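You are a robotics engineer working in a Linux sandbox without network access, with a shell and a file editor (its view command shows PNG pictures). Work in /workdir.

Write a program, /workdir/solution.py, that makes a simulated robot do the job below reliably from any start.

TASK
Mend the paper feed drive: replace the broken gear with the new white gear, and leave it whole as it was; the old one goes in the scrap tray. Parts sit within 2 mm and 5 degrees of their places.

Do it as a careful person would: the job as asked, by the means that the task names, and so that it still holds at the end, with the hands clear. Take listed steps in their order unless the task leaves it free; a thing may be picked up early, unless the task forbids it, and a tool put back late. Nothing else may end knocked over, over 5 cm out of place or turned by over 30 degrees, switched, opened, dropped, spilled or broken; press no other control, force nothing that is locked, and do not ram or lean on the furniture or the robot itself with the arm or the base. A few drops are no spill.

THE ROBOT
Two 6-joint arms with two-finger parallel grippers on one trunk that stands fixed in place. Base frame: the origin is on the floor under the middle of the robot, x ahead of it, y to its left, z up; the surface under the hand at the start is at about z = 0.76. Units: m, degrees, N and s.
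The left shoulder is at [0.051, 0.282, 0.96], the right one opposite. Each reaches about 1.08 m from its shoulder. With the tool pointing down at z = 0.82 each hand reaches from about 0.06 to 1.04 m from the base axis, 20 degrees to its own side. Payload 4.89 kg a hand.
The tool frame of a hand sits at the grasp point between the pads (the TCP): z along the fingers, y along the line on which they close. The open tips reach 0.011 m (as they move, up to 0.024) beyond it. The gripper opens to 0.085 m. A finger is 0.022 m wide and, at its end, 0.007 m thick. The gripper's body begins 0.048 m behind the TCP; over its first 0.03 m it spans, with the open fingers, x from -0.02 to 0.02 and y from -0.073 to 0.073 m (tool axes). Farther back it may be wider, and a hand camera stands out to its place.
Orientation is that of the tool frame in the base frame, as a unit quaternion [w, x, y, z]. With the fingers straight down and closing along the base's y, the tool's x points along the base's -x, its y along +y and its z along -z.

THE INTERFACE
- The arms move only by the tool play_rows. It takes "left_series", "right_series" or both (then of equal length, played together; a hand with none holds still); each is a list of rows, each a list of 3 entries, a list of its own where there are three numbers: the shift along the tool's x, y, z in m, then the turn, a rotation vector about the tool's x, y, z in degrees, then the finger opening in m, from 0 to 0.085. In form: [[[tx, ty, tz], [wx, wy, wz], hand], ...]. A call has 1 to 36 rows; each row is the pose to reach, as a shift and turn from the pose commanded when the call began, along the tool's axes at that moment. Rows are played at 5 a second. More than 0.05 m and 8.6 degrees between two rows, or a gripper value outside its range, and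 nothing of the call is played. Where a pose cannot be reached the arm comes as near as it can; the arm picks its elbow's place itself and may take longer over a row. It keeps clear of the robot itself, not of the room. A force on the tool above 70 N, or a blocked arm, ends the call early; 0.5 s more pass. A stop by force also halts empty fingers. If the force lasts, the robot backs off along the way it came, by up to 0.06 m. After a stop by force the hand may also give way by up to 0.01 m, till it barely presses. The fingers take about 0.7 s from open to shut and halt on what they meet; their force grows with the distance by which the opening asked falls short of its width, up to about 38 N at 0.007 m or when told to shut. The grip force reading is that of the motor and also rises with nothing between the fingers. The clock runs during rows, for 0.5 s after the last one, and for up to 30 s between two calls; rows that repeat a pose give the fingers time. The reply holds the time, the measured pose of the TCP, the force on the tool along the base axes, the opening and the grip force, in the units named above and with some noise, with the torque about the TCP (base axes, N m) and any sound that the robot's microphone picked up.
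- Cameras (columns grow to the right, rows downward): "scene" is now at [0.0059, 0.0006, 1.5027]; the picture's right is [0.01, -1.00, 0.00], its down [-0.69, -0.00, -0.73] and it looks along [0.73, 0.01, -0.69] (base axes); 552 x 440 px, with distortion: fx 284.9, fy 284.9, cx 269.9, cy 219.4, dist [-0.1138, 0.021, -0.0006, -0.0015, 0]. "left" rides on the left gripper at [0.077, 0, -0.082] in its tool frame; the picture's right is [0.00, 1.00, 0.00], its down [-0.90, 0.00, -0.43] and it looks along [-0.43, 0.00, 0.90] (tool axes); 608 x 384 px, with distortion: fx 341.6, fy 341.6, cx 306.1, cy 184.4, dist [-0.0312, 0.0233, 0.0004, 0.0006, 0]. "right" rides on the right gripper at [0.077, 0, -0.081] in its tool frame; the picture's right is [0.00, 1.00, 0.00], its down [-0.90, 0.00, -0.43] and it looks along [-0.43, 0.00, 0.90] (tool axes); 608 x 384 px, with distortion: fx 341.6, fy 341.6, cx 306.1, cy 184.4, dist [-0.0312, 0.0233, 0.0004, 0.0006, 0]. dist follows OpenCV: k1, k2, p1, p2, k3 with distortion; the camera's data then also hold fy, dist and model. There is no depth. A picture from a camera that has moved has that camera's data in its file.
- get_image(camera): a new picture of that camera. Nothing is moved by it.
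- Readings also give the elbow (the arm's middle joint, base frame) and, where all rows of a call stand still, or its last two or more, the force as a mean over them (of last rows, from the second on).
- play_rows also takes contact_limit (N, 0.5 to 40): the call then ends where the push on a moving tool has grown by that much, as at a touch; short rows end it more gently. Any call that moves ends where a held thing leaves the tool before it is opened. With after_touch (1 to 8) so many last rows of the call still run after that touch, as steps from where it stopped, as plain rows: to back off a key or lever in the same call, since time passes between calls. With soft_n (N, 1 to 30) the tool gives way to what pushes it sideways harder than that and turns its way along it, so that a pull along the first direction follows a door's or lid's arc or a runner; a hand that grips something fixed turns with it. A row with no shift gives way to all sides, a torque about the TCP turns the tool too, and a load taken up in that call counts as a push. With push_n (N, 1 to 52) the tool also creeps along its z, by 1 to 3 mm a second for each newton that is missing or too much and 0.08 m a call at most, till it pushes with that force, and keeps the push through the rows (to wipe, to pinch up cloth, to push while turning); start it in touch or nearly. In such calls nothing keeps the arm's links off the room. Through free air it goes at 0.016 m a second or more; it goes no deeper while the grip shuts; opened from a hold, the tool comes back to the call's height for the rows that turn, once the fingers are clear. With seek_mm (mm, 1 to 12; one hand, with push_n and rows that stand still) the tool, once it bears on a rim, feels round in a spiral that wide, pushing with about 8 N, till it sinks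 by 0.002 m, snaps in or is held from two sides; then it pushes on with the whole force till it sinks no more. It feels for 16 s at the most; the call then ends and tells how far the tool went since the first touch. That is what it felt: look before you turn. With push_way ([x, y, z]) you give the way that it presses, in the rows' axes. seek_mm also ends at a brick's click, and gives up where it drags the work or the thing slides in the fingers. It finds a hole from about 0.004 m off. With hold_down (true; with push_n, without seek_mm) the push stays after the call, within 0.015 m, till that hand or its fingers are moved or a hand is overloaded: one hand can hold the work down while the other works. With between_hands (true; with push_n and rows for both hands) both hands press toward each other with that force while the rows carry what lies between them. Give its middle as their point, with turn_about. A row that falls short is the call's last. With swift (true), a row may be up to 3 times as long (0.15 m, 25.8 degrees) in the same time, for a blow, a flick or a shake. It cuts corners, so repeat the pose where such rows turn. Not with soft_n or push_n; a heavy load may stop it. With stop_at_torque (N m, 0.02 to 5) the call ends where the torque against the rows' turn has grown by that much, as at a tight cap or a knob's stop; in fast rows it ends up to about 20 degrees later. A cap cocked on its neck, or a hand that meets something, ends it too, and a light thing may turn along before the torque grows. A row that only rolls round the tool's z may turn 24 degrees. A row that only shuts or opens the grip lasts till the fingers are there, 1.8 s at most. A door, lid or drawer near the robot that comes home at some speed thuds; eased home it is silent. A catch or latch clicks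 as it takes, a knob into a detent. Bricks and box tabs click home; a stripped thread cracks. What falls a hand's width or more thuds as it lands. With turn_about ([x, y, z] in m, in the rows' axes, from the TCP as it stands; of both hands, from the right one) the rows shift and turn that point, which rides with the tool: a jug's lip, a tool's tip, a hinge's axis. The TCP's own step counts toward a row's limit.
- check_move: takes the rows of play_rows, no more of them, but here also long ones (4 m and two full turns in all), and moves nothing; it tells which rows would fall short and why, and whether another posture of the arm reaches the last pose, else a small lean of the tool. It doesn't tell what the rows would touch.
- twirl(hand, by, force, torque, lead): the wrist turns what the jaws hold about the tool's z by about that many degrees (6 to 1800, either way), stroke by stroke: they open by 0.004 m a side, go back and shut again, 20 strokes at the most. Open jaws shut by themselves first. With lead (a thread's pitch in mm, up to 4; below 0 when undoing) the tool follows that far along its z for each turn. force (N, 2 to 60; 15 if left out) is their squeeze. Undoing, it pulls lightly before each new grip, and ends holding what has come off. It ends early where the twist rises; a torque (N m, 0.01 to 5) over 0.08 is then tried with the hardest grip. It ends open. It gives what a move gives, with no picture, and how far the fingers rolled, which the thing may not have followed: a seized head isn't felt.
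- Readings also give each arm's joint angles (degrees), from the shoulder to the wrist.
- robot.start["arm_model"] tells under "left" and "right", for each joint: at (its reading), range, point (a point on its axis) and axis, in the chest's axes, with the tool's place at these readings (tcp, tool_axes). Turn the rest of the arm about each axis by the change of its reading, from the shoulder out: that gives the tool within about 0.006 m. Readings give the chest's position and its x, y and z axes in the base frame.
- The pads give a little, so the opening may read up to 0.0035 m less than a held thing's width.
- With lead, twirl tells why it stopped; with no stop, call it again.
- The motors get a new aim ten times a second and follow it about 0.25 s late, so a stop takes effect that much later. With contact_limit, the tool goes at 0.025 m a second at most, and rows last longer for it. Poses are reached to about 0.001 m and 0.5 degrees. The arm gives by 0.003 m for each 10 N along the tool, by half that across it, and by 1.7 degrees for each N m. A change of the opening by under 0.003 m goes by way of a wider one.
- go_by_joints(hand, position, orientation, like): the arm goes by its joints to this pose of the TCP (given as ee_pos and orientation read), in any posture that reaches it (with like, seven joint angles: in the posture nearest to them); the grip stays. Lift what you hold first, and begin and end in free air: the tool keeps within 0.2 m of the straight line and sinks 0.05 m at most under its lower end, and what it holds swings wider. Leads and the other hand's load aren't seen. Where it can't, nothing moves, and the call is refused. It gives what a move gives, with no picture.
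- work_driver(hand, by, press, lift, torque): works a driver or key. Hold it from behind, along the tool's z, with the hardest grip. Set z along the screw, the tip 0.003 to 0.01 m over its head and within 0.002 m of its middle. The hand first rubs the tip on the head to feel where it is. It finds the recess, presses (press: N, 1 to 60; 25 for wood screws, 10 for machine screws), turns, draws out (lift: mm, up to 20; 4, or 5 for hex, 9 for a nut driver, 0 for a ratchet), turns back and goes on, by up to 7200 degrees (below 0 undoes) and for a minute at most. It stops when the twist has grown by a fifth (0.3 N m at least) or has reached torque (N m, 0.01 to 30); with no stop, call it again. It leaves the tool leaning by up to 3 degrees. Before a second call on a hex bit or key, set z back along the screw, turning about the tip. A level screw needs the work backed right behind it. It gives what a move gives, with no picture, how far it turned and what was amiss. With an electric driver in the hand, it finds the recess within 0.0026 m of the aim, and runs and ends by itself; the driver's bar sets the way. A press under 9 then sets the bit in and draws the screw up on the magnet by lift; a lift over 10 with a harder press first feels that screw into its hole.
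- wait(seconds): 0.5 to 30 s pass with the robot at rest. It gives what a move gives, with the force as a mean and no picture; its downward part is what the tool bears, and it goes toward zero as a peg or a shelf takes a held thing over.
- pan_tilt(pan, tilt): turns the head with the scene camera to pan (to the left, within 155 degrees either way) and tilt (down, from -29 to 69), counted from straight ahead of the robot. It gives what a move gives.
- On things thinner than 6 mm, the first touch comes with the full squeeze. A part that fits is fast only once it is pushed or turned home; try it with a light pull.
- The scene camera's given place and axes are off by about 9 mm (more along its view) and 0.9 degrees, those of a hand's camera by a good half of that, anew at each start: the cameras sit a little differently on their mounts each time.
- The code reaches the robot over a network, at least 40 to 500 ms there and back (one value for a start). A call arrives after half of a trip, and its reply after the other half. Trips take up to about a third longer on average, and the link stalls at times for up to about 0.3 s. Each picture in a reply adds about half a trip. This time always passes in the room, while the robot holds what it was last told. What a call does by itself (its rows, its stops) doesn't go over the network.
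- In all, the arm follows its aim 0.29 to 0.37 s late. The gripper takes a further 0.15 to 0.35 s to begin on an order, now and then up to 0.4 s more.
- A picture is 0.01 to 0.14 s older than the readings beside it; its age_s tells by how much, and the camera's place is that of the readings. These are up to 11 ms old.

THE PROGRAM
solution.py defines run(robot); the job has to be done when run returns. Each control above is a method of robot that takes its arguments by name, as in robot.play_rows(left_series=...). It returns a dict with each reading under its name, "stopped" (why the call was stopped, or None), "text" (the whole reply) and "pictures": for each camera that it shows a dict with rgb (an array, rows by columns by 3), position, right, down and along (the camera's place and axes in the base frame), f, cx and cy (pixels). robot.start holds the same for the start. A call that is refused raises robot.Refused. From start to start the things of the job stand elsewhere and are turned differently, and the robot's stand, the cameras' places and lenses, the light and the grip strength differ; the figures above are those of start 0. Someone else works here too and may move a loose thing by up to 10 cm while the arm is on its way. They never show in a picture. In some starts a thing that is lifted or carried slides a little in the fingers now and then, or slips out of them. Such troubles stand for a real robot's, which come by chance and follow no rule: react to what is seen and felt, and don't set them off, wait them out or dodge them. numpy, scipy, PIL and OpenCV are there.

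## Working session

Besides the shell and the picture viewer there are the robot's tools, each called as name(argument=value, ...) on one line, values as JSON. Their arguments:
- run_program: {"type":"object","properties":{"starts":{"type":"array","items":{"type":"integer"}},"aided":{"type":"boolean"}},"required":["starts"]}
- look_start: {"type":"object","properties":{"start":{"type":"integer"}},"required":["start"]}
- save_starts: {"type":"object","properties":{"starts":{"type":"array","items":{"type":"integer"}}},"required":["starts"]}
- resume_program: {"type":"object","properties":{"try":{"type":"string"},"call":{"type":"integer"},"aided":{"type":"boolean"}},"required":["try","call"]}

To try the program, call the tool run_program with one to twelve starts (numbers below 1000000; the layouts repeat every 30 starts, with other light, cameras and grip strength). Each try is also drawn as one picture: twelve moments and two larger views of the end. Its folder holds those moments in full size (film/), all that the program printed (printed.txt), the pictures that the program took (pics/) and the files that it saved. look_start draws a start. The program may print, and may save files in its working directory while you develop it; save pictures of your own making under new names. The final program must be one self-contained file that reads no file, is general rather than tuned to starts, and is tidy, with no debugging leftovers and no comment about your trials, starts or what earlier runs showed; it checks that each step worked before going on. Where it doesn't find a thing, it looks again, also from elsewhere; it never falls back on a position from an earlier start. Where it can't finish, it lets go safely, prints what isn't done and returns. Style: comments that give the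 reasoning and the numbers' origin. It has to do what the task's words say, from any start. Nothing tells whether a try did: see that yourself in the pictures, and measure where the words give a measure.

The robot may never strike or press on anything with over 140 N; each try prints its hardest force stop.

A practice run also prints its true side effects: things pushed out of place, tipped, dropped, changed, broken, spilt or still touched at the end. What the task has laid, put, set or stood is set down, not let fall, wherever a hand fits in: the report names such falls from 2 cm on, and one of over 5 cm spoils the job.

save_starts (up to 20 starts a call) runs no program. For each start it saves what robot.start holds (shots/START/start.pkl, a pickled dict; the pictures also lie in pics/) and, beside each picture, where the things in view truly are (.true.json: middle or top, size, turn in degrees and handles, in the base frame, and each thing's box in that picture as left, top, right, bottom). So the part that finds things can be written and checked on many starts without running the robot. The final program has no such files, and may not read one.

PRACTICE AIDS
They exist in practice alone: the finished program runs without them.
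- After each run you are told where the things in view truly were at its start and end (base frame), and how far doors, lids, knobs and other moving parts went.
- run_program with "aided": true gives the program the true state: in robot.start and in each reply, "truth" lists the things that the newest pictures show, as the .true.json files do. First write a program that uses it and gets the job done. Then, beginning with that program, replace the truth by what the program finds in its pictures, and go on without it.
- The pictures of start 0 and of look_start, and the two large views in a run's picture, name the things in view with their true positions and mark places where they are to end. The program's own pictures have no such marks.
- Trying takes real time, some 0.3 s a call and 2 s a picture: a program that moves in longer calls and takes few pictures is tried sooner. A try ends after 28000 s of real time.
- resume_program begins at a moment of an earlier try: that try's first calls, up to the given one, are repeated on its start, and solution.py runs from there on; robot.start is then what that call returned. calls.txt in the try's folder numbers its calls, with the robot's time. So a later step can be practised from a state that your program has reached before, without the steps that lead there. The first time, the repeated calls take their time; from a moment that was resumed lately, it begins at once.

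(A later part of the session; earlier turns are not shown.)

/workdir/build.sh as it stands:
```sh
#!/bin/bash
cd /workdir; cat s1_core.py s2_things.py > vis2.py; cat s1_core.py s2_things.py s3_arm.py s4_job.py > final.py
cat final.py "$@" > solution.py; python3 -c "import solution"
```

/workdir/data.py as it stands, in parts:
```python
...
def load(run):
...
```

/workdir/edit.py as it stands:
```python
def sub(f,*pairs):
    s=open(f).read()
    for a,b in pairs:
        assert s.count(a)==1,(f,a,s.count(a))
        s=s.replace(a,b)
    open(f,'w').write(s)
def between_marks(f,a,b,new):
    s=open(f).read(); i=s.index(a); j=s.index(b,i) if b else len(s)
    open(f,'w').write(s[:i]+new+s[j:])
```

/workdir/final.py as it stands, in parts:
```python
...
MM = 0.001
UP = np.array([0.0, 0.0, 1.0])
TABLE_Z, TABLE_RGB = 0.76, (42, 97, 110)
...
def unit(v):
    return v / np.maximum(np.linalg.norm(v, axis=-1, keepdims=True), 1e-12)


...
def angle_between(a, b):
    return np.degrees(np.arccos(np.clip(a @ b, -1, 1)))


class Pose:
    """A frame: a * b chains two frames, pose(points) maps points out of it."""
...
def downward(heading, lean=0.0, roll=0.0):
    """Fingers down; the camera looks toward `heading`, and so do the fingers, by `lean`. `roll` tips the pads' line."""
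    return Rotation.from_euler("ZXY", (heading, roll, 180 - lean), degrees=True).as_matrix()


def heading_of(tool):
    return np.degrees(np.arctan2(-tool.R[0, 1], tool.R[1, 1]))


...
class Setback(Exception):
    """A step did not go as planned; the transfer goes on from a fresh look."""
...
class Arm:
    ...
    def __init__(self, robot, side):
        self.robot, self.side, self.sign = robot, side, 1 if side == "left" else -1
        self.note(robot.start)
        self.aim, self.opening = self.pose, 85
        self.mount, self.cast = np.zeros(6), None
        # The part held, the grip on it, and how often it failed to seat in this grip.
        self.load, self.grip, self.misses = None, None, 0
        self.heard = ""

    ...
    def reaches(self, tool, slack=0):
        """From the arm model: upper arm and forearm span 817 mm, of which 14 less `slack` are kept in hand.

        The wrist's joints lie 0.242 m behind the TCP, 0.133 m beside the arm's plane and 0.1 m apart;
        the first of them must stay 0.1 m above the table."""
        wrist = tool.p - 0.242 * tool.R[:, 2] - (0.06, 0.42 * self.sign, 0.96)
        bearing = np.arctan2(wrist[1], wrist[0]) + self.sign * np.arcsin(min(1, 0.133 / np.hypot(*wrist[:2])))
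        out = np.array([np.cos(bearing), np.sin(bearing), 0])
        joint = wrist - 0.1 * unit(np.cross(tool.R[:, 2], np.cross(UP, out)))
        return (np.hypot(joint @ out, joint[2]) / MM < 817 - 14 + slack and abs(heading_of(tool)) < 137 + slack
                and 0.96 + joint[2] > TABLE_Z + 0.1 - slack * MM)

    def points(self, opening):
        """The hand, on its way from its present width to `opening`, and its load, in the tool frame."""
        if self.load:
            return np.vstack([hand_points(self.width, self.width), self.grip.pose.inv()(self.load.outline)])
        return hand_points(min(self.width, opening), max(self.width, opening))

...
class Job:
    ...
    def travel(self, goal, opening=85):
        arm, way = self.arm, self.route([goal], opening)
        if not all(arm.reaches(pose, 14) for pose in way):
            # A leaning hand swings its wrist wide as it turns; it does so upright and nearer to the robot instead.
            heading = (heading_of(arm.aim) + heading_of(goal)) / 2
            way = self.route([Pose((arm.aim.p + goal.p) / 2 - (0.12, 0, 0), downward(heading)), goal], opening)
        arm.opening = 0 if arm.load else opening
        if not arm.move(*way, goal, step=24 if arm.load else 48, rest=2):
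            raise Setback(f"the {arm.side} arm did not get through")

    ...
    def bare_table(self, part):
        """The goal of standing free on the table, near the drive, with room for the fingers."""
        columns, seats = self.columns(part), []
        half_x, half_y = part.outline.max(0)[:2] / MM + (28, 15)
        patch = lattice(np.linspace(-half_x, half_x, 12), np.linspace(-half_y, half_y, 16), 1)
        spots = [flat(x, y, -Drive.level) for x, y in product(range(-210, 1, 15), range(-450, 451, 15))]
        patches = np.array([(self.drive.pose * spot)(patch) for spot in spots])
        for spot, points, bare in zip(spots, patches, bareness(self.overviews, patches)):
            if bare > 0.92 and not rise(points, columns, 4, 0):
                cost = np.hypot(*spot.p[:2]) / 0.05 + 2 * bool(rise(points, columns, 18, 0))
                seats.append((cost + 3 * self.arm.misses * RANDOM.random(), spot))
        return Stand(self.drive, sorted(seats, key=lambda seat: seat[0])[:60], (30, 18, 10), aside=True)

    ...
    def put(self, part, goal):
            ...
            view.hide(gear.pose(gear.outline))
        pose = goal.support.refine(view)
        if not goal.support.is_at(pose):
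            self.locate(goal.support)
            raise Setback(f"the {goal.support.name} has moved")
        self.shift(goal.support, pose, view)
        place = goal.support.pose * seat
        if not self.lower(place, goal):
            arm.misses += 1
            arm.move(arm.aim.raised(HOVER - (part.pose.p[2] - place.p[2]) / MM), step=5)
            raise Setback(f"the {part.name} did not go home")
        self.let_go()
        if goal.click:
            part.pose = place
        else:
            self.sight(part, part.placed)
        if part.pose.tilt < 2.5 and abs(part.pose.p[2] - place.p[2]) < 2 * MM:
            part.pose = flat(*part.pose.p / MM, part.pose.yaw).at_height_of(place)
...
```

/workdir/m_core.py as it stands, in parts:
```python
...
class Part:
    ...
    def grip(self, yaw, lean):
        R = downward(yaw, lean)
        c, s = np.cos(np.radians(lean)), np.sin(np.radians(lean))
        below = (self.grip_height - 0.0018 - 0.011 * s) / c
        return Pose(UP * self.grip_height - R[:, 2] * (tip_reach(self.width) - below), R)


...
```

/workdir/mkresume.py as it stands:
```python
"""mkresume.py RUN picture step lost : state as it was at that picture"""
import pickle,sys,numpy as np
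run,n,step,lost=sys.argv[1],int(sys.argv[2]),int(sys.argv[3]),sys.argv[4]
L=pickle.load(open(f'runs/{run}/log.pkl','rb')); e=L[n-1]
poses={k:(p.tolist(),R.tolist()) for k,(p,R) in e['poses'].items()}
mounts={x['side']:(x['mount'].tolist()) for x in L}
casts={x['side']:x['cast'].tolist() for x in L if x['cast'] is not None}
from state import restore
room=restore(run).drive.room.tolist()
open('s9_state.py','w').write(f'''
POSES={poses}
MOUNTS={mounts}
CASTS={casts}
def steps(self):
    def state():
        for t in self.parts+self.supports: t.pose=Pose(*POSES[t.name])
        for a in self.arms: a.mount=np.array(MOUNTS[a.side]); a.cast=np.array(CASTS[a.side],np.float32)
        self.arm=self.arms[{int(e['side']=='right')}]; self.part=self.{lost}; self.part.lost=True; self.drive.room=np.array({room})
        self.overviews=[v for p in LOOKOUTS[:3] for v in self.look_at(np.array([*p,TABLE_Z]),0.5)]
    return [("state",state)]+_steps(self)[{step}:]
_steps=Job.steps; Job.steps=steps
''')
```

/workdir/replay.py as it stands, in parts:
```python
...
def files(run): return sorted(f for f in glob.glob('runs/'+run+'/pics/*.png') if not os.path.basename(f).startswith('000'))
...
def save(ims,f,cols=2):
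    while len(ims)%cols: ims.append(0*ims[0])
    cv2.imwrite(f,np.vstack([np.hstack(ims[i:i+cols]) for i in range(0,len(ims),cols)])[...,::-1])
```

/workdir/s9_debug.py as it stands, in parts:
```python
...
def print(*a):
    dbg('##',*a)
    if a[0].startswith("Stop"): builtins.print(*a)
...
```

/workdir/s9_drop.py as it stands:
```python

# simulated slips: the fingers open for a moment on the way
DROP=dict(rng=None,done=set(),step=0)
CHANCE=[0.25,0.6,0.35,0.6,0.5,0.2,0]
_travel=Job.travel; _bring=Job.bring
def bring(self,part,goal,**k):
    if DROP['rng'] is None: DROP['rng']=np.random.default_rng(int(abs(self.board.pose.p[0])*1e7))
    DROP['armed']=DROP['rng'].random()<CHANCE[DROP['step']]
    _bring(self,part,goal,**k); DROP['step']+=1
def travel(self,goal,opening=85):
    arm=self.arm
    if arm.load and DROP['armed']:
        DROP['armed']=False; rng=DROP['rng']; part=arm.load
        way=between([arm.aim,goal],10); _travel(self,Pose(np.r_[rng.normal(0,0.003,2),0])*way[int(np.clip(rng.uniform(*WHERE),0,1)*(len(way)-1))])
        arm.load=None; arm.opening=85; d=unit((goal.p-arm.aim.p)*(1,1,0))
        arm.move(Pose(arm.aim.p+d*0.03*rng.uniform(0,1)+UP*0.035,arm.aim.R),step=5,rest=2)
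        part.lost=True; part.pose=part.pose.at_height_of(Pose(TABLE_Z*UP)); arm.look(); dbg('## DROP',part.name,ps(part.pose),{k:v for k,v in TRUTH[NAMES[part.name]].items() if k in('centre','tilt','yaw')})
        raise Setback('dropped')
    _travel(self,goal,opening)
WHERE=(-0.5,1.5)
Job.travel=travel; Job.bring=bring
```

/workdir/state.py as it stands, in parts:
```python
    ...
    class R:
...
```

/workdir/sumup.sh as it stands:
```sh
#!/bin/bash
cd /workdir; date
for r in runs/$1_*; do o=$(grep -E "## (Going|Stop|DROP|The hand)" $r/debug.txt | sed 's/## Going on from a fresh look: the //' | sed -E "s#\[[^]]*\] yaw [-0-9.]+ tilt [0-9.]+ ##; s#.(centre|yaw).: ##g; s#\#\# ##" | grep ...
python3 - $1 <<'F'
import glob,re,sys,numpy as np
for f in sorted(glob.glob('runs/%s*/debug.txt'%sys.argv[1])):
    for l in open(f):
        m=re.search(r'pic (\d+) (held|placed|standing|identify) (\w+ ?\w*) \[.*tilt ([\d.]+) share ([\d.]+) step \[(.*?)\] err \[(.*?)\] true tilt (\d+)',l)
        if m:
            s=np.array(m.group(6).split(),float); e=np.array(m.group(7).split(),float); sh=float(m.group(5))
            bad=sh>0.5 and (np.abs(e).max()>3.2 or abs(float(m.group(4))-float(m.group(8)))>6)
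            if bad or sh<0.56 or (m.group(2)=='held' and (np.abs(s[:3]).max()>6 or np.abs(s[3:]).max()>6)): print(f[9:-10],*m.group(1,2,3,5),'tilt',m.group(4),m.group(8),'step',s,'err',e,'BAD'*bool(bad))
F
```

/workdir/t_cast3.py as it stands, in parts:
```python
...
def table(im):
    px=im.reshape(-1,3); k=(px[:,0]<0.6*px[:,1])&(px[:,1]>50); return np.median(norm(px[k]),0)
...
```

```bash
cd /workdir && ./build.sh && cat > t_probe.py <<'F'
import pickle,re
from final import *
np.set_printoptions(suppress=True,precision=0)
O=pickle.load(open('runs/053_start217/probe.pkl','rb')); rows=[]
for side,p,h,l,r,txt in O:
    sg=1 if side=='left' else -1; t=Pose(p,downward(h,l,r))
    w=t.p-0.242*t.R[:,2]-(0.06,0.42*sg,0.96); b=np.arctan2(w[1],w[0])+sg*np.arcsin(min(1,0.133/np.hypot(*w[:2]))); out=np.array([np.cos(b),np.sin(b),0])
    c=sg*t.R[:,2]@np.cross(UP,out); bad='every row' not in txt
    rows.append((c,bad))
    if bad: print(side[0],p*1000,'h%.0f l%.0f r%.0f c%.2f'%(h*sg,l,r,c),re.sub(r'.*fall short: ','',txt)[:105])
rows=np.array(rows)
for a,b in ((-1,-.93),(-.93,-.85),(-.85,0),(0,.7),(.7,.8),(.8,.85),(.85,.88),(.88,.9),(.9,.92),(.92,1)):
    m=(rows[:,0]>=a)&(rows[:,0]<b); print(a,b,m.sum(),int(rows[m,1].sum()))
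F
python3 t_probe.py | tail -70
```

```text
l [913. 564. 838.] h-93 l-68 r0 c0.92 row 12 (row 12: the arm would meet the robot's body; short by 0.035 m and 9.0 degrees; no clear posture r
l [ 615. -168.  823.] h-13 l42 r32 c0.71 row 7, 8, 9, 10, 11, 12 (row 7: the arm would meet the other arm; short by 0.014 m and 1.0 degrees; anoth
l [626.  63. 850.] h-89 l-47 r0 c0.61 row 11, 12 (row 11: the arm would meet the other arm; short by 0.004 m and 1.0 degrees; no clear posture 
l [581. -51. 838.] h-127 l-68 r-32 c0.87 row 8, 9, 10, 11, 12 (row 8: the arm would meet the other arm; short by 0.009 m and 4.0 degrees; another 
l [619. 435. 844.] h-96 l-69 r0 c0.93 row 12 (row 12: the arm would meet the robot's body; short by 0.011 m and 5.0 degrees; no clear posture r
l [ 697. -150.  814.] h60 l20 r-27 c0.40 row 9, 10, 11, 12 (row 9: the arm would meet the other arm; short by 0.011 m and 2.0 degrees; another pos
l [755. 350. 835.] h-103 l-64 r0 c0.90 row 12 (row 12: the arm would meet the robot's body; short by 0.006 m and 3.0 degrees; no clear posture r
l [ 560. -217.  804.] h-45 l-20 r-0 c0.01 row 8, 9, 10, 11, 12 (row 8: the arm would meet the other arm; short by 0.03 m and 2.0 degrees; no clear 
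l [588. -15. 809.] h68 l15 r27 c0.17 row 11, 12 (row 11: the arm would meet the other arm; short by 0.007 m and 1.0 degrees; no clear posture 
l [ 699. -242.  825.] h61 l10 r-34 c0.29 row 9, 10, 11, 12 (row 9: the arm would meet the other arm; short by 0.042 m and 5.0 degrees; another pos
l [626. -32. 804.] h-94 l-56 r0 c0.67 row 9, 10, 11, 12 (row 9: the arm would meet the other arm; short by 0.018 m and 5.0 degrees; another pos
l [ 559. -138.  830.] h-101 l-22 r-0 c0.31 row 8, 9, 10, 11, 12 (row 8: the arm would meet the other arm; short by 0.018 m and 3.0 degrees; no clear
l [ 700. -211.  793.] h124 l2 r-14 c0.25 row 9, 10, 11, 12 (row 9: the arm would meet the other arm; short by 0.023 m and 5.0 degrees; another pos
r [ 857. -563.  839.] h-82 l-68 r0 c0.93 row 12 (row 12: the arm would meet the robot's body; short by 0.006 m and 1.0 degrees; no clear posture r
r [ 787. -555.  811.] h-87 l-72 r0 c0.95 row 12 (row 12: the arm would meet the robot's body; short by 0.032 m and 6.0 degrees; no clear posture r
r [ 810. -366.  803.] h-98 l-68 r0 c0.93 row 12 (row 12: the arm would meet the robot's body; short by 0.009 m and 2.0 degrees; no clear posture r
r [ 870. -399.  855.] h-101 l-67 r0 c0.92 row 12 (row 12: the arm would meet the robot's body; short by 0.026 m and 6.0 degrees; no clear posture r
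r [ 822. -388.  791.] h-94 l-71 r0 c0.94 row 12 (row 12: the arm would meet the robot's body; short by 0.005 m and 1.0 degrees; no clear posture r
r [608. 339. 828.] h-13 l17 r0 c0.16 row 11, 12 (row 11: the arm would meet the other arm; short by 0.042 m and 2.0 degrees; another posture o
r [575. 102. 834.] h-96 l-57 r0 c0.63 row 9, 10, 11, 12 (row 9: the arm would meet the other arm; short by 0.021 m and 7.0 degrees; another pos
r [ 678. -555.  818.] h-90 l-63 r0 c0.89 row 12 (row 12: the arm would meet the robot's body; short by 0.022 m and 5.0 degrees; no clear posture r
r [ 779. -483.  792.] h-97 l-61 r0 c0.87 row 12 (row 12: the arm would meet the robot's body; short by 0.017 m and 4.0 degrees; no clear posture r
r [ 898. -244.  834.] h-121 l-65 r-22 c0.83 row 12 (row 12: the arm would meet the robot's body; short by 0.035 m and 9.0 degrees; another posture of
r [ 657. -476.  828.] h-90 l-66 r0 c0.91 row 12 (row 12: the arm would meet the robot's body; short by 0.006 m and 1.0 degrees; no clear posture r
r [627. 318. 790.] h102 l-12 r0 c-0.12 row 10, 11, 12 (row 10: the arm would meet the other arm; short by 0.02 m and 4.0 degrees; no clear postu
r [ 828. -582.  829.] h-85 l-61 r0 c0.88 row 12 (row 12: the arm would meet the robot's body; short by 0.004 m and 1.0 degrees; no clear posture r
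r [ 894. -467.  838.] h-95 l-67 r0 c0.92 row 12 (row 12: the arm would meet the robot's body; short by 0.023 m and 5.0 degrees; no clear posture r
r [ 632. -579.  791.] h-82 l-66 r0 c0.92 row 12 (row 12: the arm would meet the robot's body; short by 0.013 m and 3.0 degrees; no clear posture r
-1 -0.93 10 0
-0.93 -0.85 44 0
-0.85 0 260 1
0 0.7 106 10
0.7 0.8 43 1
0.8 0.85 17 1
0.85 0.88 17 3
0.88 0.9 6 1
0.9 0.92 10 5
0.92 1 7 6
```

```bash
cd /workdir && cat > p23.py <<'F'
from edit import *
between_marks('s3_arm.py','''        The wrist's joints lie 0.242 m behind''','''    def points(self, opening):''','''        The wrist's joints lie 0.242 m behind the TCP, 0.133 m beside the arm's plane and 0.1 m apart;
        the first of them must stay 0.1 m above the table. With the fingers less than 32 degrees from
        pointing straight out of that plane, the hand folds against the arm."""
        wrist = tool.p - 0.242 * tool.R[:, 2] - (0.06, 0.42 * self.sign, 0.96)
        bearing = np.arctan2(wrist[1], wrist[0]) + self.sign * np.arcsin(min(1, 0.133 / np.hypot(*wrist[:2])))
        out = np.array([np.cos(bearing), np.sin(bearing), 0])
        left = np.cross(UP, out)
        joint = wrist - 0.1 * unit(np.cross(tool.R[:, 2], left))
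        return (np.hypot(joint @ out, joint[2]) / MM < 817 - 14 + slack and abs(heading_of(tool)) < 137 + slack
                and 0.96 + joint[2] > TABLE_Z + 0.1 - slack * MM
                and angle_between(tool.R[:, 2], self.sign * left) > 32 - slack / 4)

''')
sub('s3_arm.py',("and how often it failed to seat in this grip.","and how often it failed to get to its seat in this grip."))
sub('s4_job.py',('''            raise Setback(f"the {arm.side} arm did not get through")''','''            arm.misses += 1
            raise Setback(f"the {arm.side} arm did not get through")'''),
('''        """The goal of standing free on the table, near the drive, with room for the fingers."""''',
'''        """The goal of standing free on the table, near the drive, with room for the fingers.

        After a miss, chance comes into the costs, so that the same spot is not tried for ever."""'''))
F
python3 p23.py && python3 mkresume.py 051_start217 15 2 blue && ./build.sh s9_debug.py s9_state.py && awk 'length>120' final.py | wc -l
```

```text
0
```

resume_program(try="051_start217", call=48, aided=true)

```text
start 217: the program ran to its end; ended at 374 s after 127 calls; force stops 0; side effects: none; picture: runs/054_start217/film.png
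truly, at the start (base frame, m): black gear middle [0.84, 0.143, 0.81], turned -90.0 degrees; white gear middle [0.716, 0.352, 0.777], turned -108.0 degrees; blue gear middle [0.84, 0.088, 0.816], turned -90.0 degrees; clear gear cover middle [0.84, 0.12, 0.82], turned -90.0 degrees; broken gear middle [0.84, 0.116, 0.814], turned -90.0 degrees; scrap tray top [0.745, -0.08, 0.764], turned -94.0 degrees; gear peg board middle [0.764, 0.376, 0.768], turned -108.0 degrees; scrap tray middle [0.745, -0.08, 0.772], turned -94.0 degrees
truly, at the end (base frame, m): black gear middle [0.84, 0.143, 0.81], turned -90.0 degrees; white gear middle [0.84, 0.117, 0.814], turned -105.0 degrees; blue gear middle [0.84, 0.088, 0.816], turned -52.0 degrees; clear gear cover middle [0.84, 0.12, 0.82], turned -90.0 degrees; broken gear middle [0.747, -0.08, 0.775], turned -92.0 degrees; scrap tray top [0.745, -0.08, 0.764], turned -94.0 degrees; gear peg board middle [0.763, 0.377, 0.768], turned -108.0 degrees
```

```bash
cd /workdir && ./build.sh s9_debug.py s9_drop.py
```

```text
(no output)
```

run_program(starts=[219,220,221,222,223,224,225,226,227,228], aided=true)

```text
start 219: the program ran to its end; ended at 245 s after 106 calls; force stops 0; side effects: none; picture: runs/055_start219/film.png
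truly, at the start (base frame, m): black gear middle [0.84, 0.043, 0.81], turned -90.0 degrees; white gear middle [0.75, 0.242, 0.777], turned -104.0 degrees; blue gear middle [0.84, -0.012, 0.816], turned -90.0 degrees; clear gear cover middle [0.84, 0.02, 0.82], turned -90.0 degrees; broken gear middle [0.84, 0.016, 0.814], turned -90.0 degrees; scrap tray top [0.728, 0.047, 0.767], turned 120.0 degrees; gear peg board middle [0.797, 0.27, 0.768], turned -104.0 degrees; scrap tray middle [0.728, 0.047, 0.775], turned 120.0 degrees
truly, at the end (base frame, m): black gear middle [0.84, 0.043, 0.81], turned -90.0 degrees; white gear middle [0.84, 0.017, 0.814], turned -105.0 degrees; blue gear middle [0.84, -0.012, 0.816], turned -90.0 degrees; clear gear cover middle [0.84, 0.02, 0.82], turned -90.0 degrees; broken gear middle [0.728, 0.047, 0.778], turned -91.0 degrees; scrap tray top [0.728, 0.047, 0.767], turned 120.0 degrees

start 220: the program ran to its end; ended at 947 s after 340 calls; force stops 0; side effects: none; picture: runs/055_start220/film.png
truly, at the start (base frame, m): black gear middle [0.74, 0.043, 0.81], turned -90.0 degrees; white gear middle [0.656, 0.214, 0.777], turned -98.0 degrees; blue gear middle [0.74, -0.012, 0.816], turned -90.0 degrees; clear gear cover middle [0.74, 0.02, 0.82], turned -90.0 degrees; broken gear middle [0.74, 0.016, 0.814], turned -90.0 degrees; scrap tray top [0.643, -0.192, 0.764], turned -61.0 degrees; scrap tray middle [0.643, -0.192, 0.772], turned -61.0 degrees; gear peg board middle [0.699, 0.246, 0.768], turned -98.0 degrees; printer module middle [0.858, -0.319, 0.779], turned 88.0 degrees
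truly, at the end (base frame, m): black gear middle [0.74, 0.043, 0.81], turned -90.0 degrees; white gear middle [0.824, 0.044, 0.772], turned 142.0 degrees; blue gear middle [0.732, 0.203, 0.779], turned -83.0 degrees; clear gear cover middle [0.621, 0.021, 0.778], turned -90.0 degrees; broken gear middle [0.644, -0.191, 0.775], turned -90.0 degrees; scrap tray top [0.643, -0.192, 0.764], turned -61.0 degrees
Stopping, because the white gear is not to be seen. Not done: fit the white gear, refit the blue gear, refit the cover, check the scrap tray.

start 221: the program ran to its end; ended at 397 s after 156 calls; force stops 0; side effects: none; picture: runs/055_start221/film.png
truly, at the start (base frame, m): black gear middle [0.79, 0.093, 0.81], turned -90.0 degrees; white gear middle [0.708, 0.236, 0.777], turned -79.0 degrees; blue gear middle [0.79, 0.038, 0.816], turned -90.0 degrees; clear gear cover middle [0.79, 0.07, 0.82], turned -90.0 degrees; broken gear middle [0.79, 0.066, 0.814], turned -90.0 degrees; scrap tray top [0.759, -0.228, 0.764], turned -107.0 degrees; scrap tray middle [0.759, -0.228, 0.772], turned -107.0 degrees; gear peg board middle [0.737, 0.281, 0.768], turned -79.0 degrees; printer module middle [0.908, -0.269, 0.779], turned 88.0 degrees; small module board middle [0.927, -0.269, 0.786], turned 88.0 degrees; printer module middle [0.909, -0.349, 0.779], turned 88.0 degrees; small module board middle [0.928, -0.35, 0.786], turned 88.0 degrees; leaflet middle [0.968, 0.251, 0.893], turned -86.0 degrees
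truly, at the end (base frame, m): black gear middle [0.79, 0.093, 0.81], turned -90.0 degrees; white gear middle [0.789, 0.187, 0.772], turned -95.0 degrees; blue gear middle [0.781, 0.25, 0.779], turned -130.0 degrees; clear gear cover middle [0.669, 0.071, 0.778], turned -91.0 degrees; broken gear middle [0.759, -0.229, 0.775], turned -89.0 degrees; scrap tray top [0.759, -0.228, 0.764], turned -107.0 degrees
Stopping, because there is no way to grip the white gear. Not done: fit the white gear, refit the blue gear, refit the cover, check the scrap tray.

start 222: the program ran to its end; ended at 808 s after 305 calls; force stops 0; side effects: none; picture: runs/055_start222/film.png
truly, at the start (base frame, m): black gear middle [0.84, -0.057, 0.81], turned -90.0 degrees; white gear middle [0.748, 0.127, 0.777], turned -103.0 degrees; blue gear middle [0.84, -0.112, 0.816], turned -90.0 degrees; clear gear cover middle [0.84, -0.08, 0.82], turned -90.0 degrees; broken gear middle [0.84, -0.084, 0.814], turned -90.0 degrees; scrap tray top [0.746, -0.056, 0.767], turned -50.0 degrees; gear peg board middle [0.794, 0.156, 0.768], turned -103.0 degrees
truly, at the end (base frame, m): black gear middle [0.84, -0.057, 0.81], turned -90.0 degrees; white gear middle [0.84, -0.084, 0.814], turned -114.0 degrees; blue gear middle [0.84, -0.112, 0.816], turned -80.0 degrees; clear gear cover middle [0.84, -0.08, 0.82], turned -90.0 degrees; broken gear middle [0.744, -0.056, 0.778], turned -88.0 degrees; scrap tray top [0.746, -0.056, 0.767], turned -50.0 degrees

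start 223: the program ran to its end; ended at 509 s after 194 calls; force stops 0; side effects: none; picture: runs/055_start223/film.png
truly, at the start (base frame, m): black gear middle [0.84, 0.143, 0.81], turned -90.0 degrees; white gear middle [0.714, 0.325, 0.777], turned -115.0 degrees; blue gear middle [0.84, 0.088, 0.816], turned -90.0 degrees; clear gear cover middle [0.84, 0.12, 0.82], turned -90.0 degrees; broken gear middle [0.84, 0.116, 0.814], turned -90.0 degrees; scrap tray top [0.736, -0.062, 0.764], turned -68.0 degrees; scrap tray middle [0.736, -0.062, 0.772], turned -68.0 degrees; gear peg board middle [0.765, 0.344, 0.768], turned -115.0 degrees
truly, at the end (base frame, m): black gear middle [0.84, 0.143, 0.81], turned -90.0 degrees; white gear middle [0.84, 0.116, 0.814], turned 56.0 degrees; blue gear middle [0.84, 0.088, 0.817], turned -83.0 degrees; clear gear cover middle [0.84, 0.12, 0.82], turned -90.0 degrees; broken gear middle [0.738, -0.061, 0.775], turned -80.0 degrees; scrap tray top [0.736, -0.062, 0.764], turned -68.0 degrees; gear peg board middle [0.765, 0.342, 0.768], turned -115.0 degrees

start 224: the program ran to its end; ended at 473 s after 187 calls; force stops 0; side effects: none; picture: runs/055_start224/film.png
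truly, at the start (base frame, m): black gear middle [0.89, -0.057, 0.81], turned -90.0 degrees; white gear middle [0.749, 0.11, 0.777], turned -117.0 degrees; blue gear middle [0.89, -0.112, 0.816], turned -90.0 degrees; clear gear cover middle [0.89, -0.08, 0.82], turned -90.0 degrees; broken gear middle [0.89, -0.084, 0.814], turned -90.0 degrees; scrap tray top [0.814, -0.284, 0.764], turned -59.0 degrees; scrap tray middle [0.814, -0.284, 0.772], turned -59.0 degrees; gear peg board middle [0.8, 0.127, 0.768], turned -117.0 degrees
truly, at the end (base frame, m): black gear middle [0.89, -0.057, 0.81], turned -90.0 degrees; white gear middle [0.89, -0.084, 0.814], turned -124.0 degrees; blue gear middle [0.89, -0.112, 0.817], turned -90.0 degrees; clear gear cover middle [0.89, -0.08, 0.82], turned -90.0 degrees; broken gear middle [0.814, -0.282, 0.775], turned -55.0 degrees; scrap tray top [0.814, -0.284, 0.764], turned -59.0 degrees

start 225: the program ran to its end; ended at 364 s after 165 calls; force stops 0; side effects: none; picture: runs/055_start225/film.png
truly, at the start (base frame, m): black gear middle [0.74, -0.007, 0.81], turned -90.0 degrees; white gear middle [0.624, 0.2, 0.777], turned -107.0 degrees; blue gear middle [0.74, -0.062, 0.816], turned -90.0 degrees; clear gear cover middle [0.74, -0.03, 0.82], turned -90.0 degrees; broken gear middle [0.74, -0.034, 0.814], turned -90.0 degrees; scrap tray top [0.649, -0.181, 0.764], turned -65.0 degrees; gear peg board middle [0.672, 0.225, 0.768], turned -107.0 degrees; scrap tray middle [0.649, -0.181, 0.772], turned -65.0 degrees; leaflet middle [0.933, 0.12, 0.893], turned -93.0 degrees
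truly, at the end (base frame, m): black gear middle [0.74, -0.007, 0.81], turned -90.0 degrees; white gear middle [0.74, -0.033, 0.814], turned -102.0 degrees; blue gear middle [0.74, -0.062, 0.816], turned -26.0 degrees; clear gear cover middle [0.74, -0.03, 0.82], turned -90.0 degrees; broken gear middle [0.65, -0.178, 0.775], turned -95.0 degrees; scrap tray top [0.649, -0.181, 0.764], turned -65.0 degrees

start 226: the program ran to its end; ended at 433 s after 175 calls; force stops 0; side effects: none; picture: runs/055_start226/film.png
truly, at the start (base frame, m): black gear middle [0.79, 0.043, 0.81], turned -90.0 degrees; white gear middle [0.738, 0.181, 0.777], turned -69.0 degrees; blue gear middle [0.79, -0.012, 0.816], turned -90.0 degrees; clear gear cover middle [0.79, 0.02, 0.82], turned -90.0 degrees; broken gear middle [0.79, 0.016, 0.814], turned -90.0 degrees; scrap tray top [0.699, -0.235, 0.764], turned -90.0 degrees; scrap tray middle [0.699, -0.235, 0.772], turned -90.0 degrees
truly, at the end (base frame, m): black gear middle [0.79, 0.043, 0.81], turned -90.0 degrees; white gear middle [0.79, 0.017, 0.814], turned -76.0 degrees; blue gear middle [0.79, -0.012, 0.816], turned -145.0 degrees; clear gear cover middle [0.79, 0.02, 0.82], turned -90.0 degrees; broken gear middle [0.699, -0.233, 0.775], turned -88.0 degrees; scrap tray top [0.699, -0.235, 0.764], turned -90.0 degrees

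start 227: the program ran to its end; ended at 439 s after 174 calls; force stops 0; side effects: none; picture: runs/055_start227/film.png
truly, at the start (base frame, m): black gear middle [0.84, -0.007, 0.81], turned -90.0 degrees; white gear middle [0.759, 0.108, 0.777], turned -83.0 degrees; blue gear middle [0.84, -0.062, 0.816], turned -90.0 degrees; clear gear cover middle [0.84, -0.03, 0.82], turned -90.0 degrees; broken gear middle [0.84, -0.034, 0.814], turned -90.0 degrees; scrap tray top [0.785, -0.301, 0.764], turned -119.0 degrees; scrap tray middle [0.785, -0.301, 0.772], turned -119.0 degrees; gear peg board middle [0.792, 0.151, 0.768], turned -83.0 degrees; printer module middle [0.958, -0.369, 0.779], turned 88.0 degrees; small module board middle [0.977, -0.369, 0.786], turned 88.0 degrees; printer module middle [0.959, -0.449, 0.779], turned 88.0 degrees
truly, at the end (base frame, m): black gear middle [0.84, -0.007, 0.81], turned -90.0 degrees; white gear middle [0.84, -0.033, 0.814], turned -35.0 degrees; blue gear middle [0.84, -0.063, 0.816], turned -89.0 degrees; clear gear cover middle [0.84, -0.03, 0.82], turned -90.0 degrees; broken gear middle [0.783, -0.3, 0.775], turned -88.0 degrees; scrap tray top [0.785, -0.301, 0.764], turned -119.0 degrees

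start 228: the program ran to its end; ended at 588 s after 223 calls; force stops 0; side effects: none; picture: runs/055_start228/film.png
truly, at the start (base frame, m): black gear middle [0.84, -0.007, 0.81], turned -90.0 degrees; white gear middle [0.685, 0.148, 0.777], turned -104.0 degrees; blue gear middle [0.84, -0.062, 0.816], turned -90.0 degrees; clear gear cover middle [0.84, -0.03, 0.82], turned -90.0 degrees; broken gear middle [0.84, -0.034, 0.814], turned -90.0 degrees; scrap tray top [0.794, -0.296, 0.764], turned -121.0 degrees; gear peg board middle [0.731, 0.176, 0.768], turned -104.0 degrees; scrap tray middle [0.794, -0.296, 0.772], turned -121.0 degrees
truly, at the end (base frame, m): black gear middle [0.84, -0.007, 0.81], turned -91.0 degrees; white gear middle [0.84, -0.033, 0.814], turned -152.0 degrees; blue gear middle [0.84, -0.063, 0.817], turned -39.0 degrees; clear gear cover middle [0.84, -0.03, 0.82], turned -90.0 degrees; broken gear middle [0.796, -0.295, 0.775], turned -102.0 degrees; scrap tray top [0.794, -0.296, 0.764], turned -121.0 degrees
```

```bash
cd /workdir && ./sumup.sh 055 | grep -v "identify .* 0\.[0-3]" | cut -c1-400 | head -30
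```

```text
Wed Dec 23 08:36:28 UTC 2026
runs/055_start220: DROP white gear {[0.824, 0.044, 0.772], 142.0, 'tilt': 143}|Stopping, because the white gear is not to be seen. Not done: fit the white gear|
runs/055_start221: DROP blue gear {[0.724, 0.0, 0.774], -150.0, 'tilt': 37}|DROP white gear {[0.789, 0.187, 0.772], -95.0, 'tilt': 143}|Stopping, because there is no way to grip the white gear. Not done: fit the whit|
runs/055_start222: DROP cover {[0.836, -0.212, 0.8], -90.0, 'tilt': 23}|DROP blue gear {[0.823, 0.11, 0.779], -88.0, 'tilt': 0}|DROP white gear {[0.758, -0.099, 0.78], -141.0, 'tilt': 141}|DROP blue gear {[0.825, 0.098, 0.779], -80.0, 'tilt': 0}|DROP cover {[0.733, -0.228, 0.778], -90.0, 'tilt': 0}|cover has moved.|cover has moved.|
runs/055_start223: DROP blue gear {[0.812, 0.234, 0.773], -86.0, 'tilt': 0}|DROP white gear {[0.778, 0.179, 0.772], -61.0, 'tilt': 143}|
runs/055_start224: DROP cover {[0.781, -0.08, 0.778], -89.0, 'tilt': 180}|DROP blue gear {[0.828, 0.046, 0.779], -90.0, 'tilt': 0}|broken gear slipped out of the fingers.|DROP broken gear {[0.885, -0.258, 0.771], -55.0, 'tilt': 0}|
runs/055_start225: DROP blue gear {[0.69, -0.006, 0.773], -86.0, 'tilt': 180}|
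runs/055_start226: DROP cover {[0.672, 0.019, 0.778], -93.0, 'tilt': 180}|DROP blue gear {[0.71, -0.002, 0.774], -140.0, 'tilt': 37}|fingers did not get round the blue gear.|cover has moved.|
runs/055_start227: DROP cover {[0.767, -0.027, 0.778], -88.0, 'tilt': 0}|cover had to be pushed into the open.|DROP white gear {[0.76, 0.072, 0.771], -35.0, 'tilt': 0}|
runs/055_start228: cover slipped out of the fingers.|cover had to be pushed into the open.|DROP white gear {[0.791, -0.055, 0.771], -172.0, 'tilt': 0}|blue gear has moved.|DROP blue gear {[0.884, -0.034, 0.774], 53.0, 'tilt': 20}|
start221 23 held blue gear 0.00 tilt 14.7 2 step [-5.2  3.9  1.4  7.4 12.6  0. ] err [-1.8  1.3 -0.1] 
start222 52 held white gear 0.00 tilt 67.9 70 step [-7.  -3.8  1.8  0.9  2.9  0. ] err [ 0.4 -5.  -5.7] 
start222 53 placed white gear 0.00 tilt 65.0 0 step [-3.8 -4.9 -6.1 -4.4  3.1 -0.1] err [  5.7 -17.5   3.1] 
start222 82 standing cover 0.49 tilt 0.6 0 step [ 0.4 -0.5  0.   0.  -0.   0.1] err [-1.  -0.6 -0.9] 
start222 89 standing cover 0.48 tilt 0.2 0 step [ 0.1 -0.3  0.   0.  -0.   0. ] err [-1.4 -0.6 -0.9] 
start223 39 held white gear 0.00 tilt 65.6 68 step [-1.6 -5.9  9.1 -5.2 -1.8 -0.1] err [ -0.6 -10.6  -3.4] 
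start223 40 placed white gear 0.00 tilt 66.1 0 step [ 2.  -5.  -5.3 -5.3 -3.6  0.2] err [  2.9 -15.2   4.4] 
start225 21 held white gear 0.72 tilt 0.3 0 step [0.3 0.7 7.1 0.2 0.3 0. ] err [-0.3 -0.1  1.7] 
start225 36 held blue gear 0.46 tilt 72.7 71 step [ 0.8  1.4  1.6  3.6 -1.  -0.1] err [ 0.1  1.6 -0.1] 
start225 37 placed blue gear 0.00 tilt 72.7 37 step [-3.9  4.4 -4.5  3.2 -1.3 -0. ] err [ 5.  25.   2.8] 
start227 24 standing cover 0.54 tilt 0.4 0 step [-0.   0.5  0.   0.   0.  -0. ] err [-0.4 -0.1 -0.9] 
start228 30 held broken gear 0.53 tilt 3.5 0 step [-0.   0.1  1.3 -0.2 -3.4 -0. ] err [-0.6 -0.4  1.2] 
start228 52 standing blue gear 1.00 tilt 127.0 20 step [0. 0. 0. 0. 0. 0.] err [8.7 0.3 5.6] BAD
start228 53 held blue gear 0.00 tilt 52.1 8 step [6.5 0.5 3.9 3.3 3.  0.1] err [-0.2 -6.9  2.4] 
start228 54 placed blue gear 0.00 tilt 48.7 0 step [4.6 0.2 6.3 1.5 6.8 0.1] err [ 0.1 -5.8  8.5] 
```

```bash
cd /workdir; for r in 220 221; do grep -E "pic|##|PLAN" runs/055_start$r/debug.txt | sed -n '/DROP white/,$p' | grep -v SILH | cut -c1-170 | head -9; echo; done; n0=$(grep "glimpses white" runs/055_start220/debug.txt | head -1 | awk '{print $2}'); n1=$(grep "glimpses white" runs/055_start221/debug.txt | head -1 | awk '{print $2}'); python3 - $n0 $n1 <<'F'
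import sys
from replay import *
a,b=map(int,sys.argv[1:]); ims=[]
for run,ns in (('055_start220',(a,a+3)),('055_start221',(b,b+3))):
    for n in ns: ims.append(cv2.imread(files(run)[n-1])[::-1,::-1,::-1])
save(ims,'pics/z1.png',2)
F
```

```text
## DROP white gear [740.2  17.7 760.0] yaw 74.4 tilt 0.2 {'centre': [0.824, 0.044, 0.772], 'yaw': 142.0, 'tilt': 143}
## Going on from a fresh look: dropped.
  pic 22 glimpses white gear [[738.0, 16.0, 795.0], [758.0, -44.0, 795.0], [706.0, -52.0, 795.0]] [0.824, 0.044, 0.772] 0.1s
  pic 27 identify white gear [692.4 -18.8 829.9] yaw -46.7 tilt 81.4 share 0.09 step [-48.0  36.0  70.0  15.3  85.3 -60.6] err [-121.9  -57.8   59.5] true tilt 143 yaw 23
  pic 32 identify white gear [712.7 -57.3 759.9] yaw 19.1 tilt 72.8 share 0.22 step [-79.7   6.2   0.0  76.6 -12.1 -63.6] err [-106.3 -110.6   -8.8] true tilt 143 yaw 232
  pic 37 identify white gear [718.4 -83.2 765.0] yaw -4.9 tilt 91.0 share 0.18 step [-103.1   -6.2    5.1  -71.5   64.6  -57.1] err [-104.7 -116.3   -7.2] true tilt 143 y
  pic 38 glimpses white gear [[738.0, 16.0, 795.0], [694.0, 84.0, 795.0], [730.0, 76.0, 795.0]] [0.824, 0.044, 0.772] 0.0s
  pic 43 identify white gear [708.6 -17.6 838.4] yaw 120.2 tilt 126.5 share 0.09 step [ -42.5   20.6   78.5 -115.1  -64.4  -40.2] err [-123.5  -58.0   59.8] true tilt 143
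  pic 48 identify white gear [740.9 119.8 809.6] yaw -83.5 tilt 102.5 share 0.16 step [  98.5   26.7   49.6  -16.6 -106.7  -52.6] err [-92.6  70.7  35.3] true tilt 143 ya

## DROP white gear [731.4 194.1 760.0] yaw -168.1 tilt 0.1 {'centre': [0.789, 0.187, 0.772], 'yaw': -95.0, 'tilt': 143}
## Going on from a fresh look: dropped.
  pic 30 glimpses white gear [[731.0, 193.0, 795.0], [687.0, 101.0, 795.0], [791.0, 145.0, 795.0]] [0.789, 0.187, 0.772] 0.1s
  pic 35 identify white gear [769.5 207.9 808.8] yaw 53.5 tilt 97.5 share 0.16 step [-40.2  -5.7  48.8  83.2 -99.7 113.1] err [-27.3  28.5  35.3] true tilt 143 yaw -5.0 6
  pic 40 identify white gear [665.3 100.7 827.2] yaw -71.1 tilt 88.5 share 0.18 step [  84.0   77.6   67.3 -119.3  -12.6  122.4] err [-113.0  -84.0   55.4] true tilt 143 
  pic 45 identify white gear [789.9 184.5 773.8] yaw 0.9 tilt 19.7 share 0.18 step [-55.2  21.5  13.9   4.8 -28.7 165.7] err [-0.1  1.1 12.2] true tilt 143 yaw -5.0 5.4s
  pic 46 glimpses white gear [[731.0, 193.0, 795.0], [779.0, 185.0, 795.0], [879.0, 73.0, 795.0]] [0.789, 0.187, 0.772] 0.0s
  pic 51 identify white gear [770.6 203.9 814.0] yaw 60.5 tilt 122.6 share 0.16 step [ -40.4   -1.6   54.0   80.8 -130.2   83.1] err [-24.1  24.2  36.1] true tilt 143 yaw
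  pic 56 identify white gear [795.2 188.5 781.4] yaw -4.4 tilt 143.4 share 0.81 step [-61.3  18.6  21.5  16.2 142.8   7.0] err [-0.2 -0.0  0.6] true tilt 143 yaw -5.0 4.7
```

View /workdir/pics/z1.png

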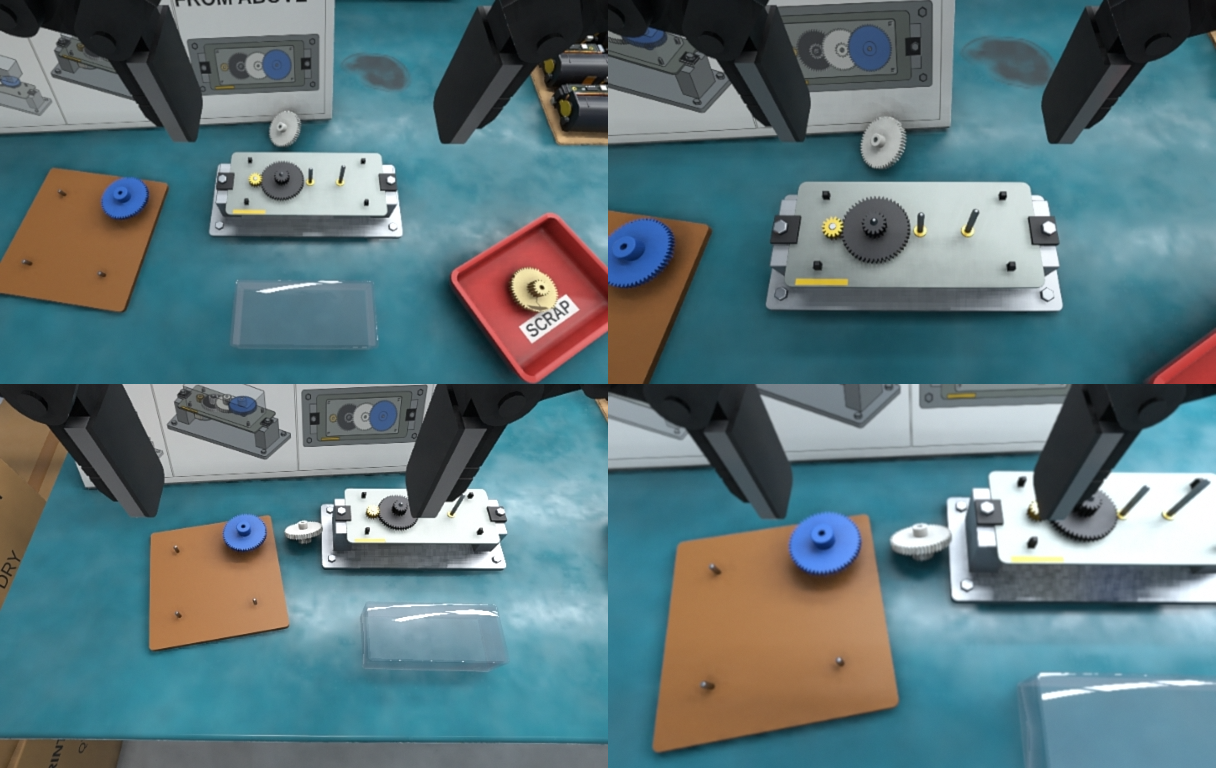

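```bash
cd /workdir; ls; wc -l s1_core.py s2_things.py s3_arm.py s4_job.py; cat build.sh
```

```text
ba.py
build.sh
c0.txt
c1.txt
c2.txt
casts.pkl
crop.py
data.py
data2.py
dim1.py
dim2.py
dim3.py
dim4.py
dim5.py
dim6.py
e1.py
e2.py
e3.py
e4.py
e5.py
e6.py
e7.py
e8.py
edit.py
eps.py
final.py
job_aided.py
lib.py
m0.npy
m1.npy
m_core.py
mk.sh
mk1014.py
mkresume.py
mont.py
mounts.pkl
o0.txt
o1.py
o1.txt
old
p1.py
p10.py
p11.py
p12.py
p13.py
p14.py
p15.py
p16.py
p17.py
p18.py
p19.py
p2.py
p20.py
p21.py
p22.py
p23.py
p3.py
p4.py
p5.py
p6.py
p7.py
p8.py
p9.py
pics
pose0.pkl
reach.py
replay.py
runs
s1_core.py
s2_things.py
s3_arm.py
s4_job.py
s9_debug.py
s9_drop.py
s9_move.py
s9_probe.py
s9_resume.py
s9_slid.py
s9_state.py
shots
show.py
side3.pkl
sim.py
solution.py
st1014.pkl
start0
state.py
stats1.py
sumup.sh
t1.py
t_1014.py
t_114.py
t_20.py
t_26.py
t_34.py
t_39.py
t_99.py
t_all.py
t_board.py
t_cal.py
t_cal2.py
t_cast.py
t_cast2.py
t_cast3.py
t_cast4.py
t_cast5.py
t_cast6.py
t_cg.py
t_cov.py
t_cov2.py
t_cov3.py
t_cover.py
t_find.py
t_gear.py
t_gear2.py
t_gl.py
t_held.py
t_hunt.py
t_hunt2.py
t_probe.py
t_push.py
t_ref.py
t_room.py
t_side.py
t_side2.py
t_side3.py
t_side4.py
t_sil.py
t_tray.py
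tab.py
v_bench.py
v_core.py
v_cover.py
v_drive.py
v_gear.py
v_gear2.py
vis.py
vis2.py
z1.py
z10.py
z2.py
z4.py
z5.py
z6.py
z7.py
z8.py
z8a.txt
z8b.txt
z9.py
z9a.txt
z9b.txt
  425 s1_core.py
  430 s2_things.py
  119 s3_arm.py
  546 s4_job.py
 1520 total
#!/bin/bash
cd /workdir; cat s1_core.py s2_things.py > vis2.py; cat s1_core.py s2_things.py s3_arm.py s4_job.py > final.py
cat final.py "$@" > solution.py; python3 -c "import solution"
```

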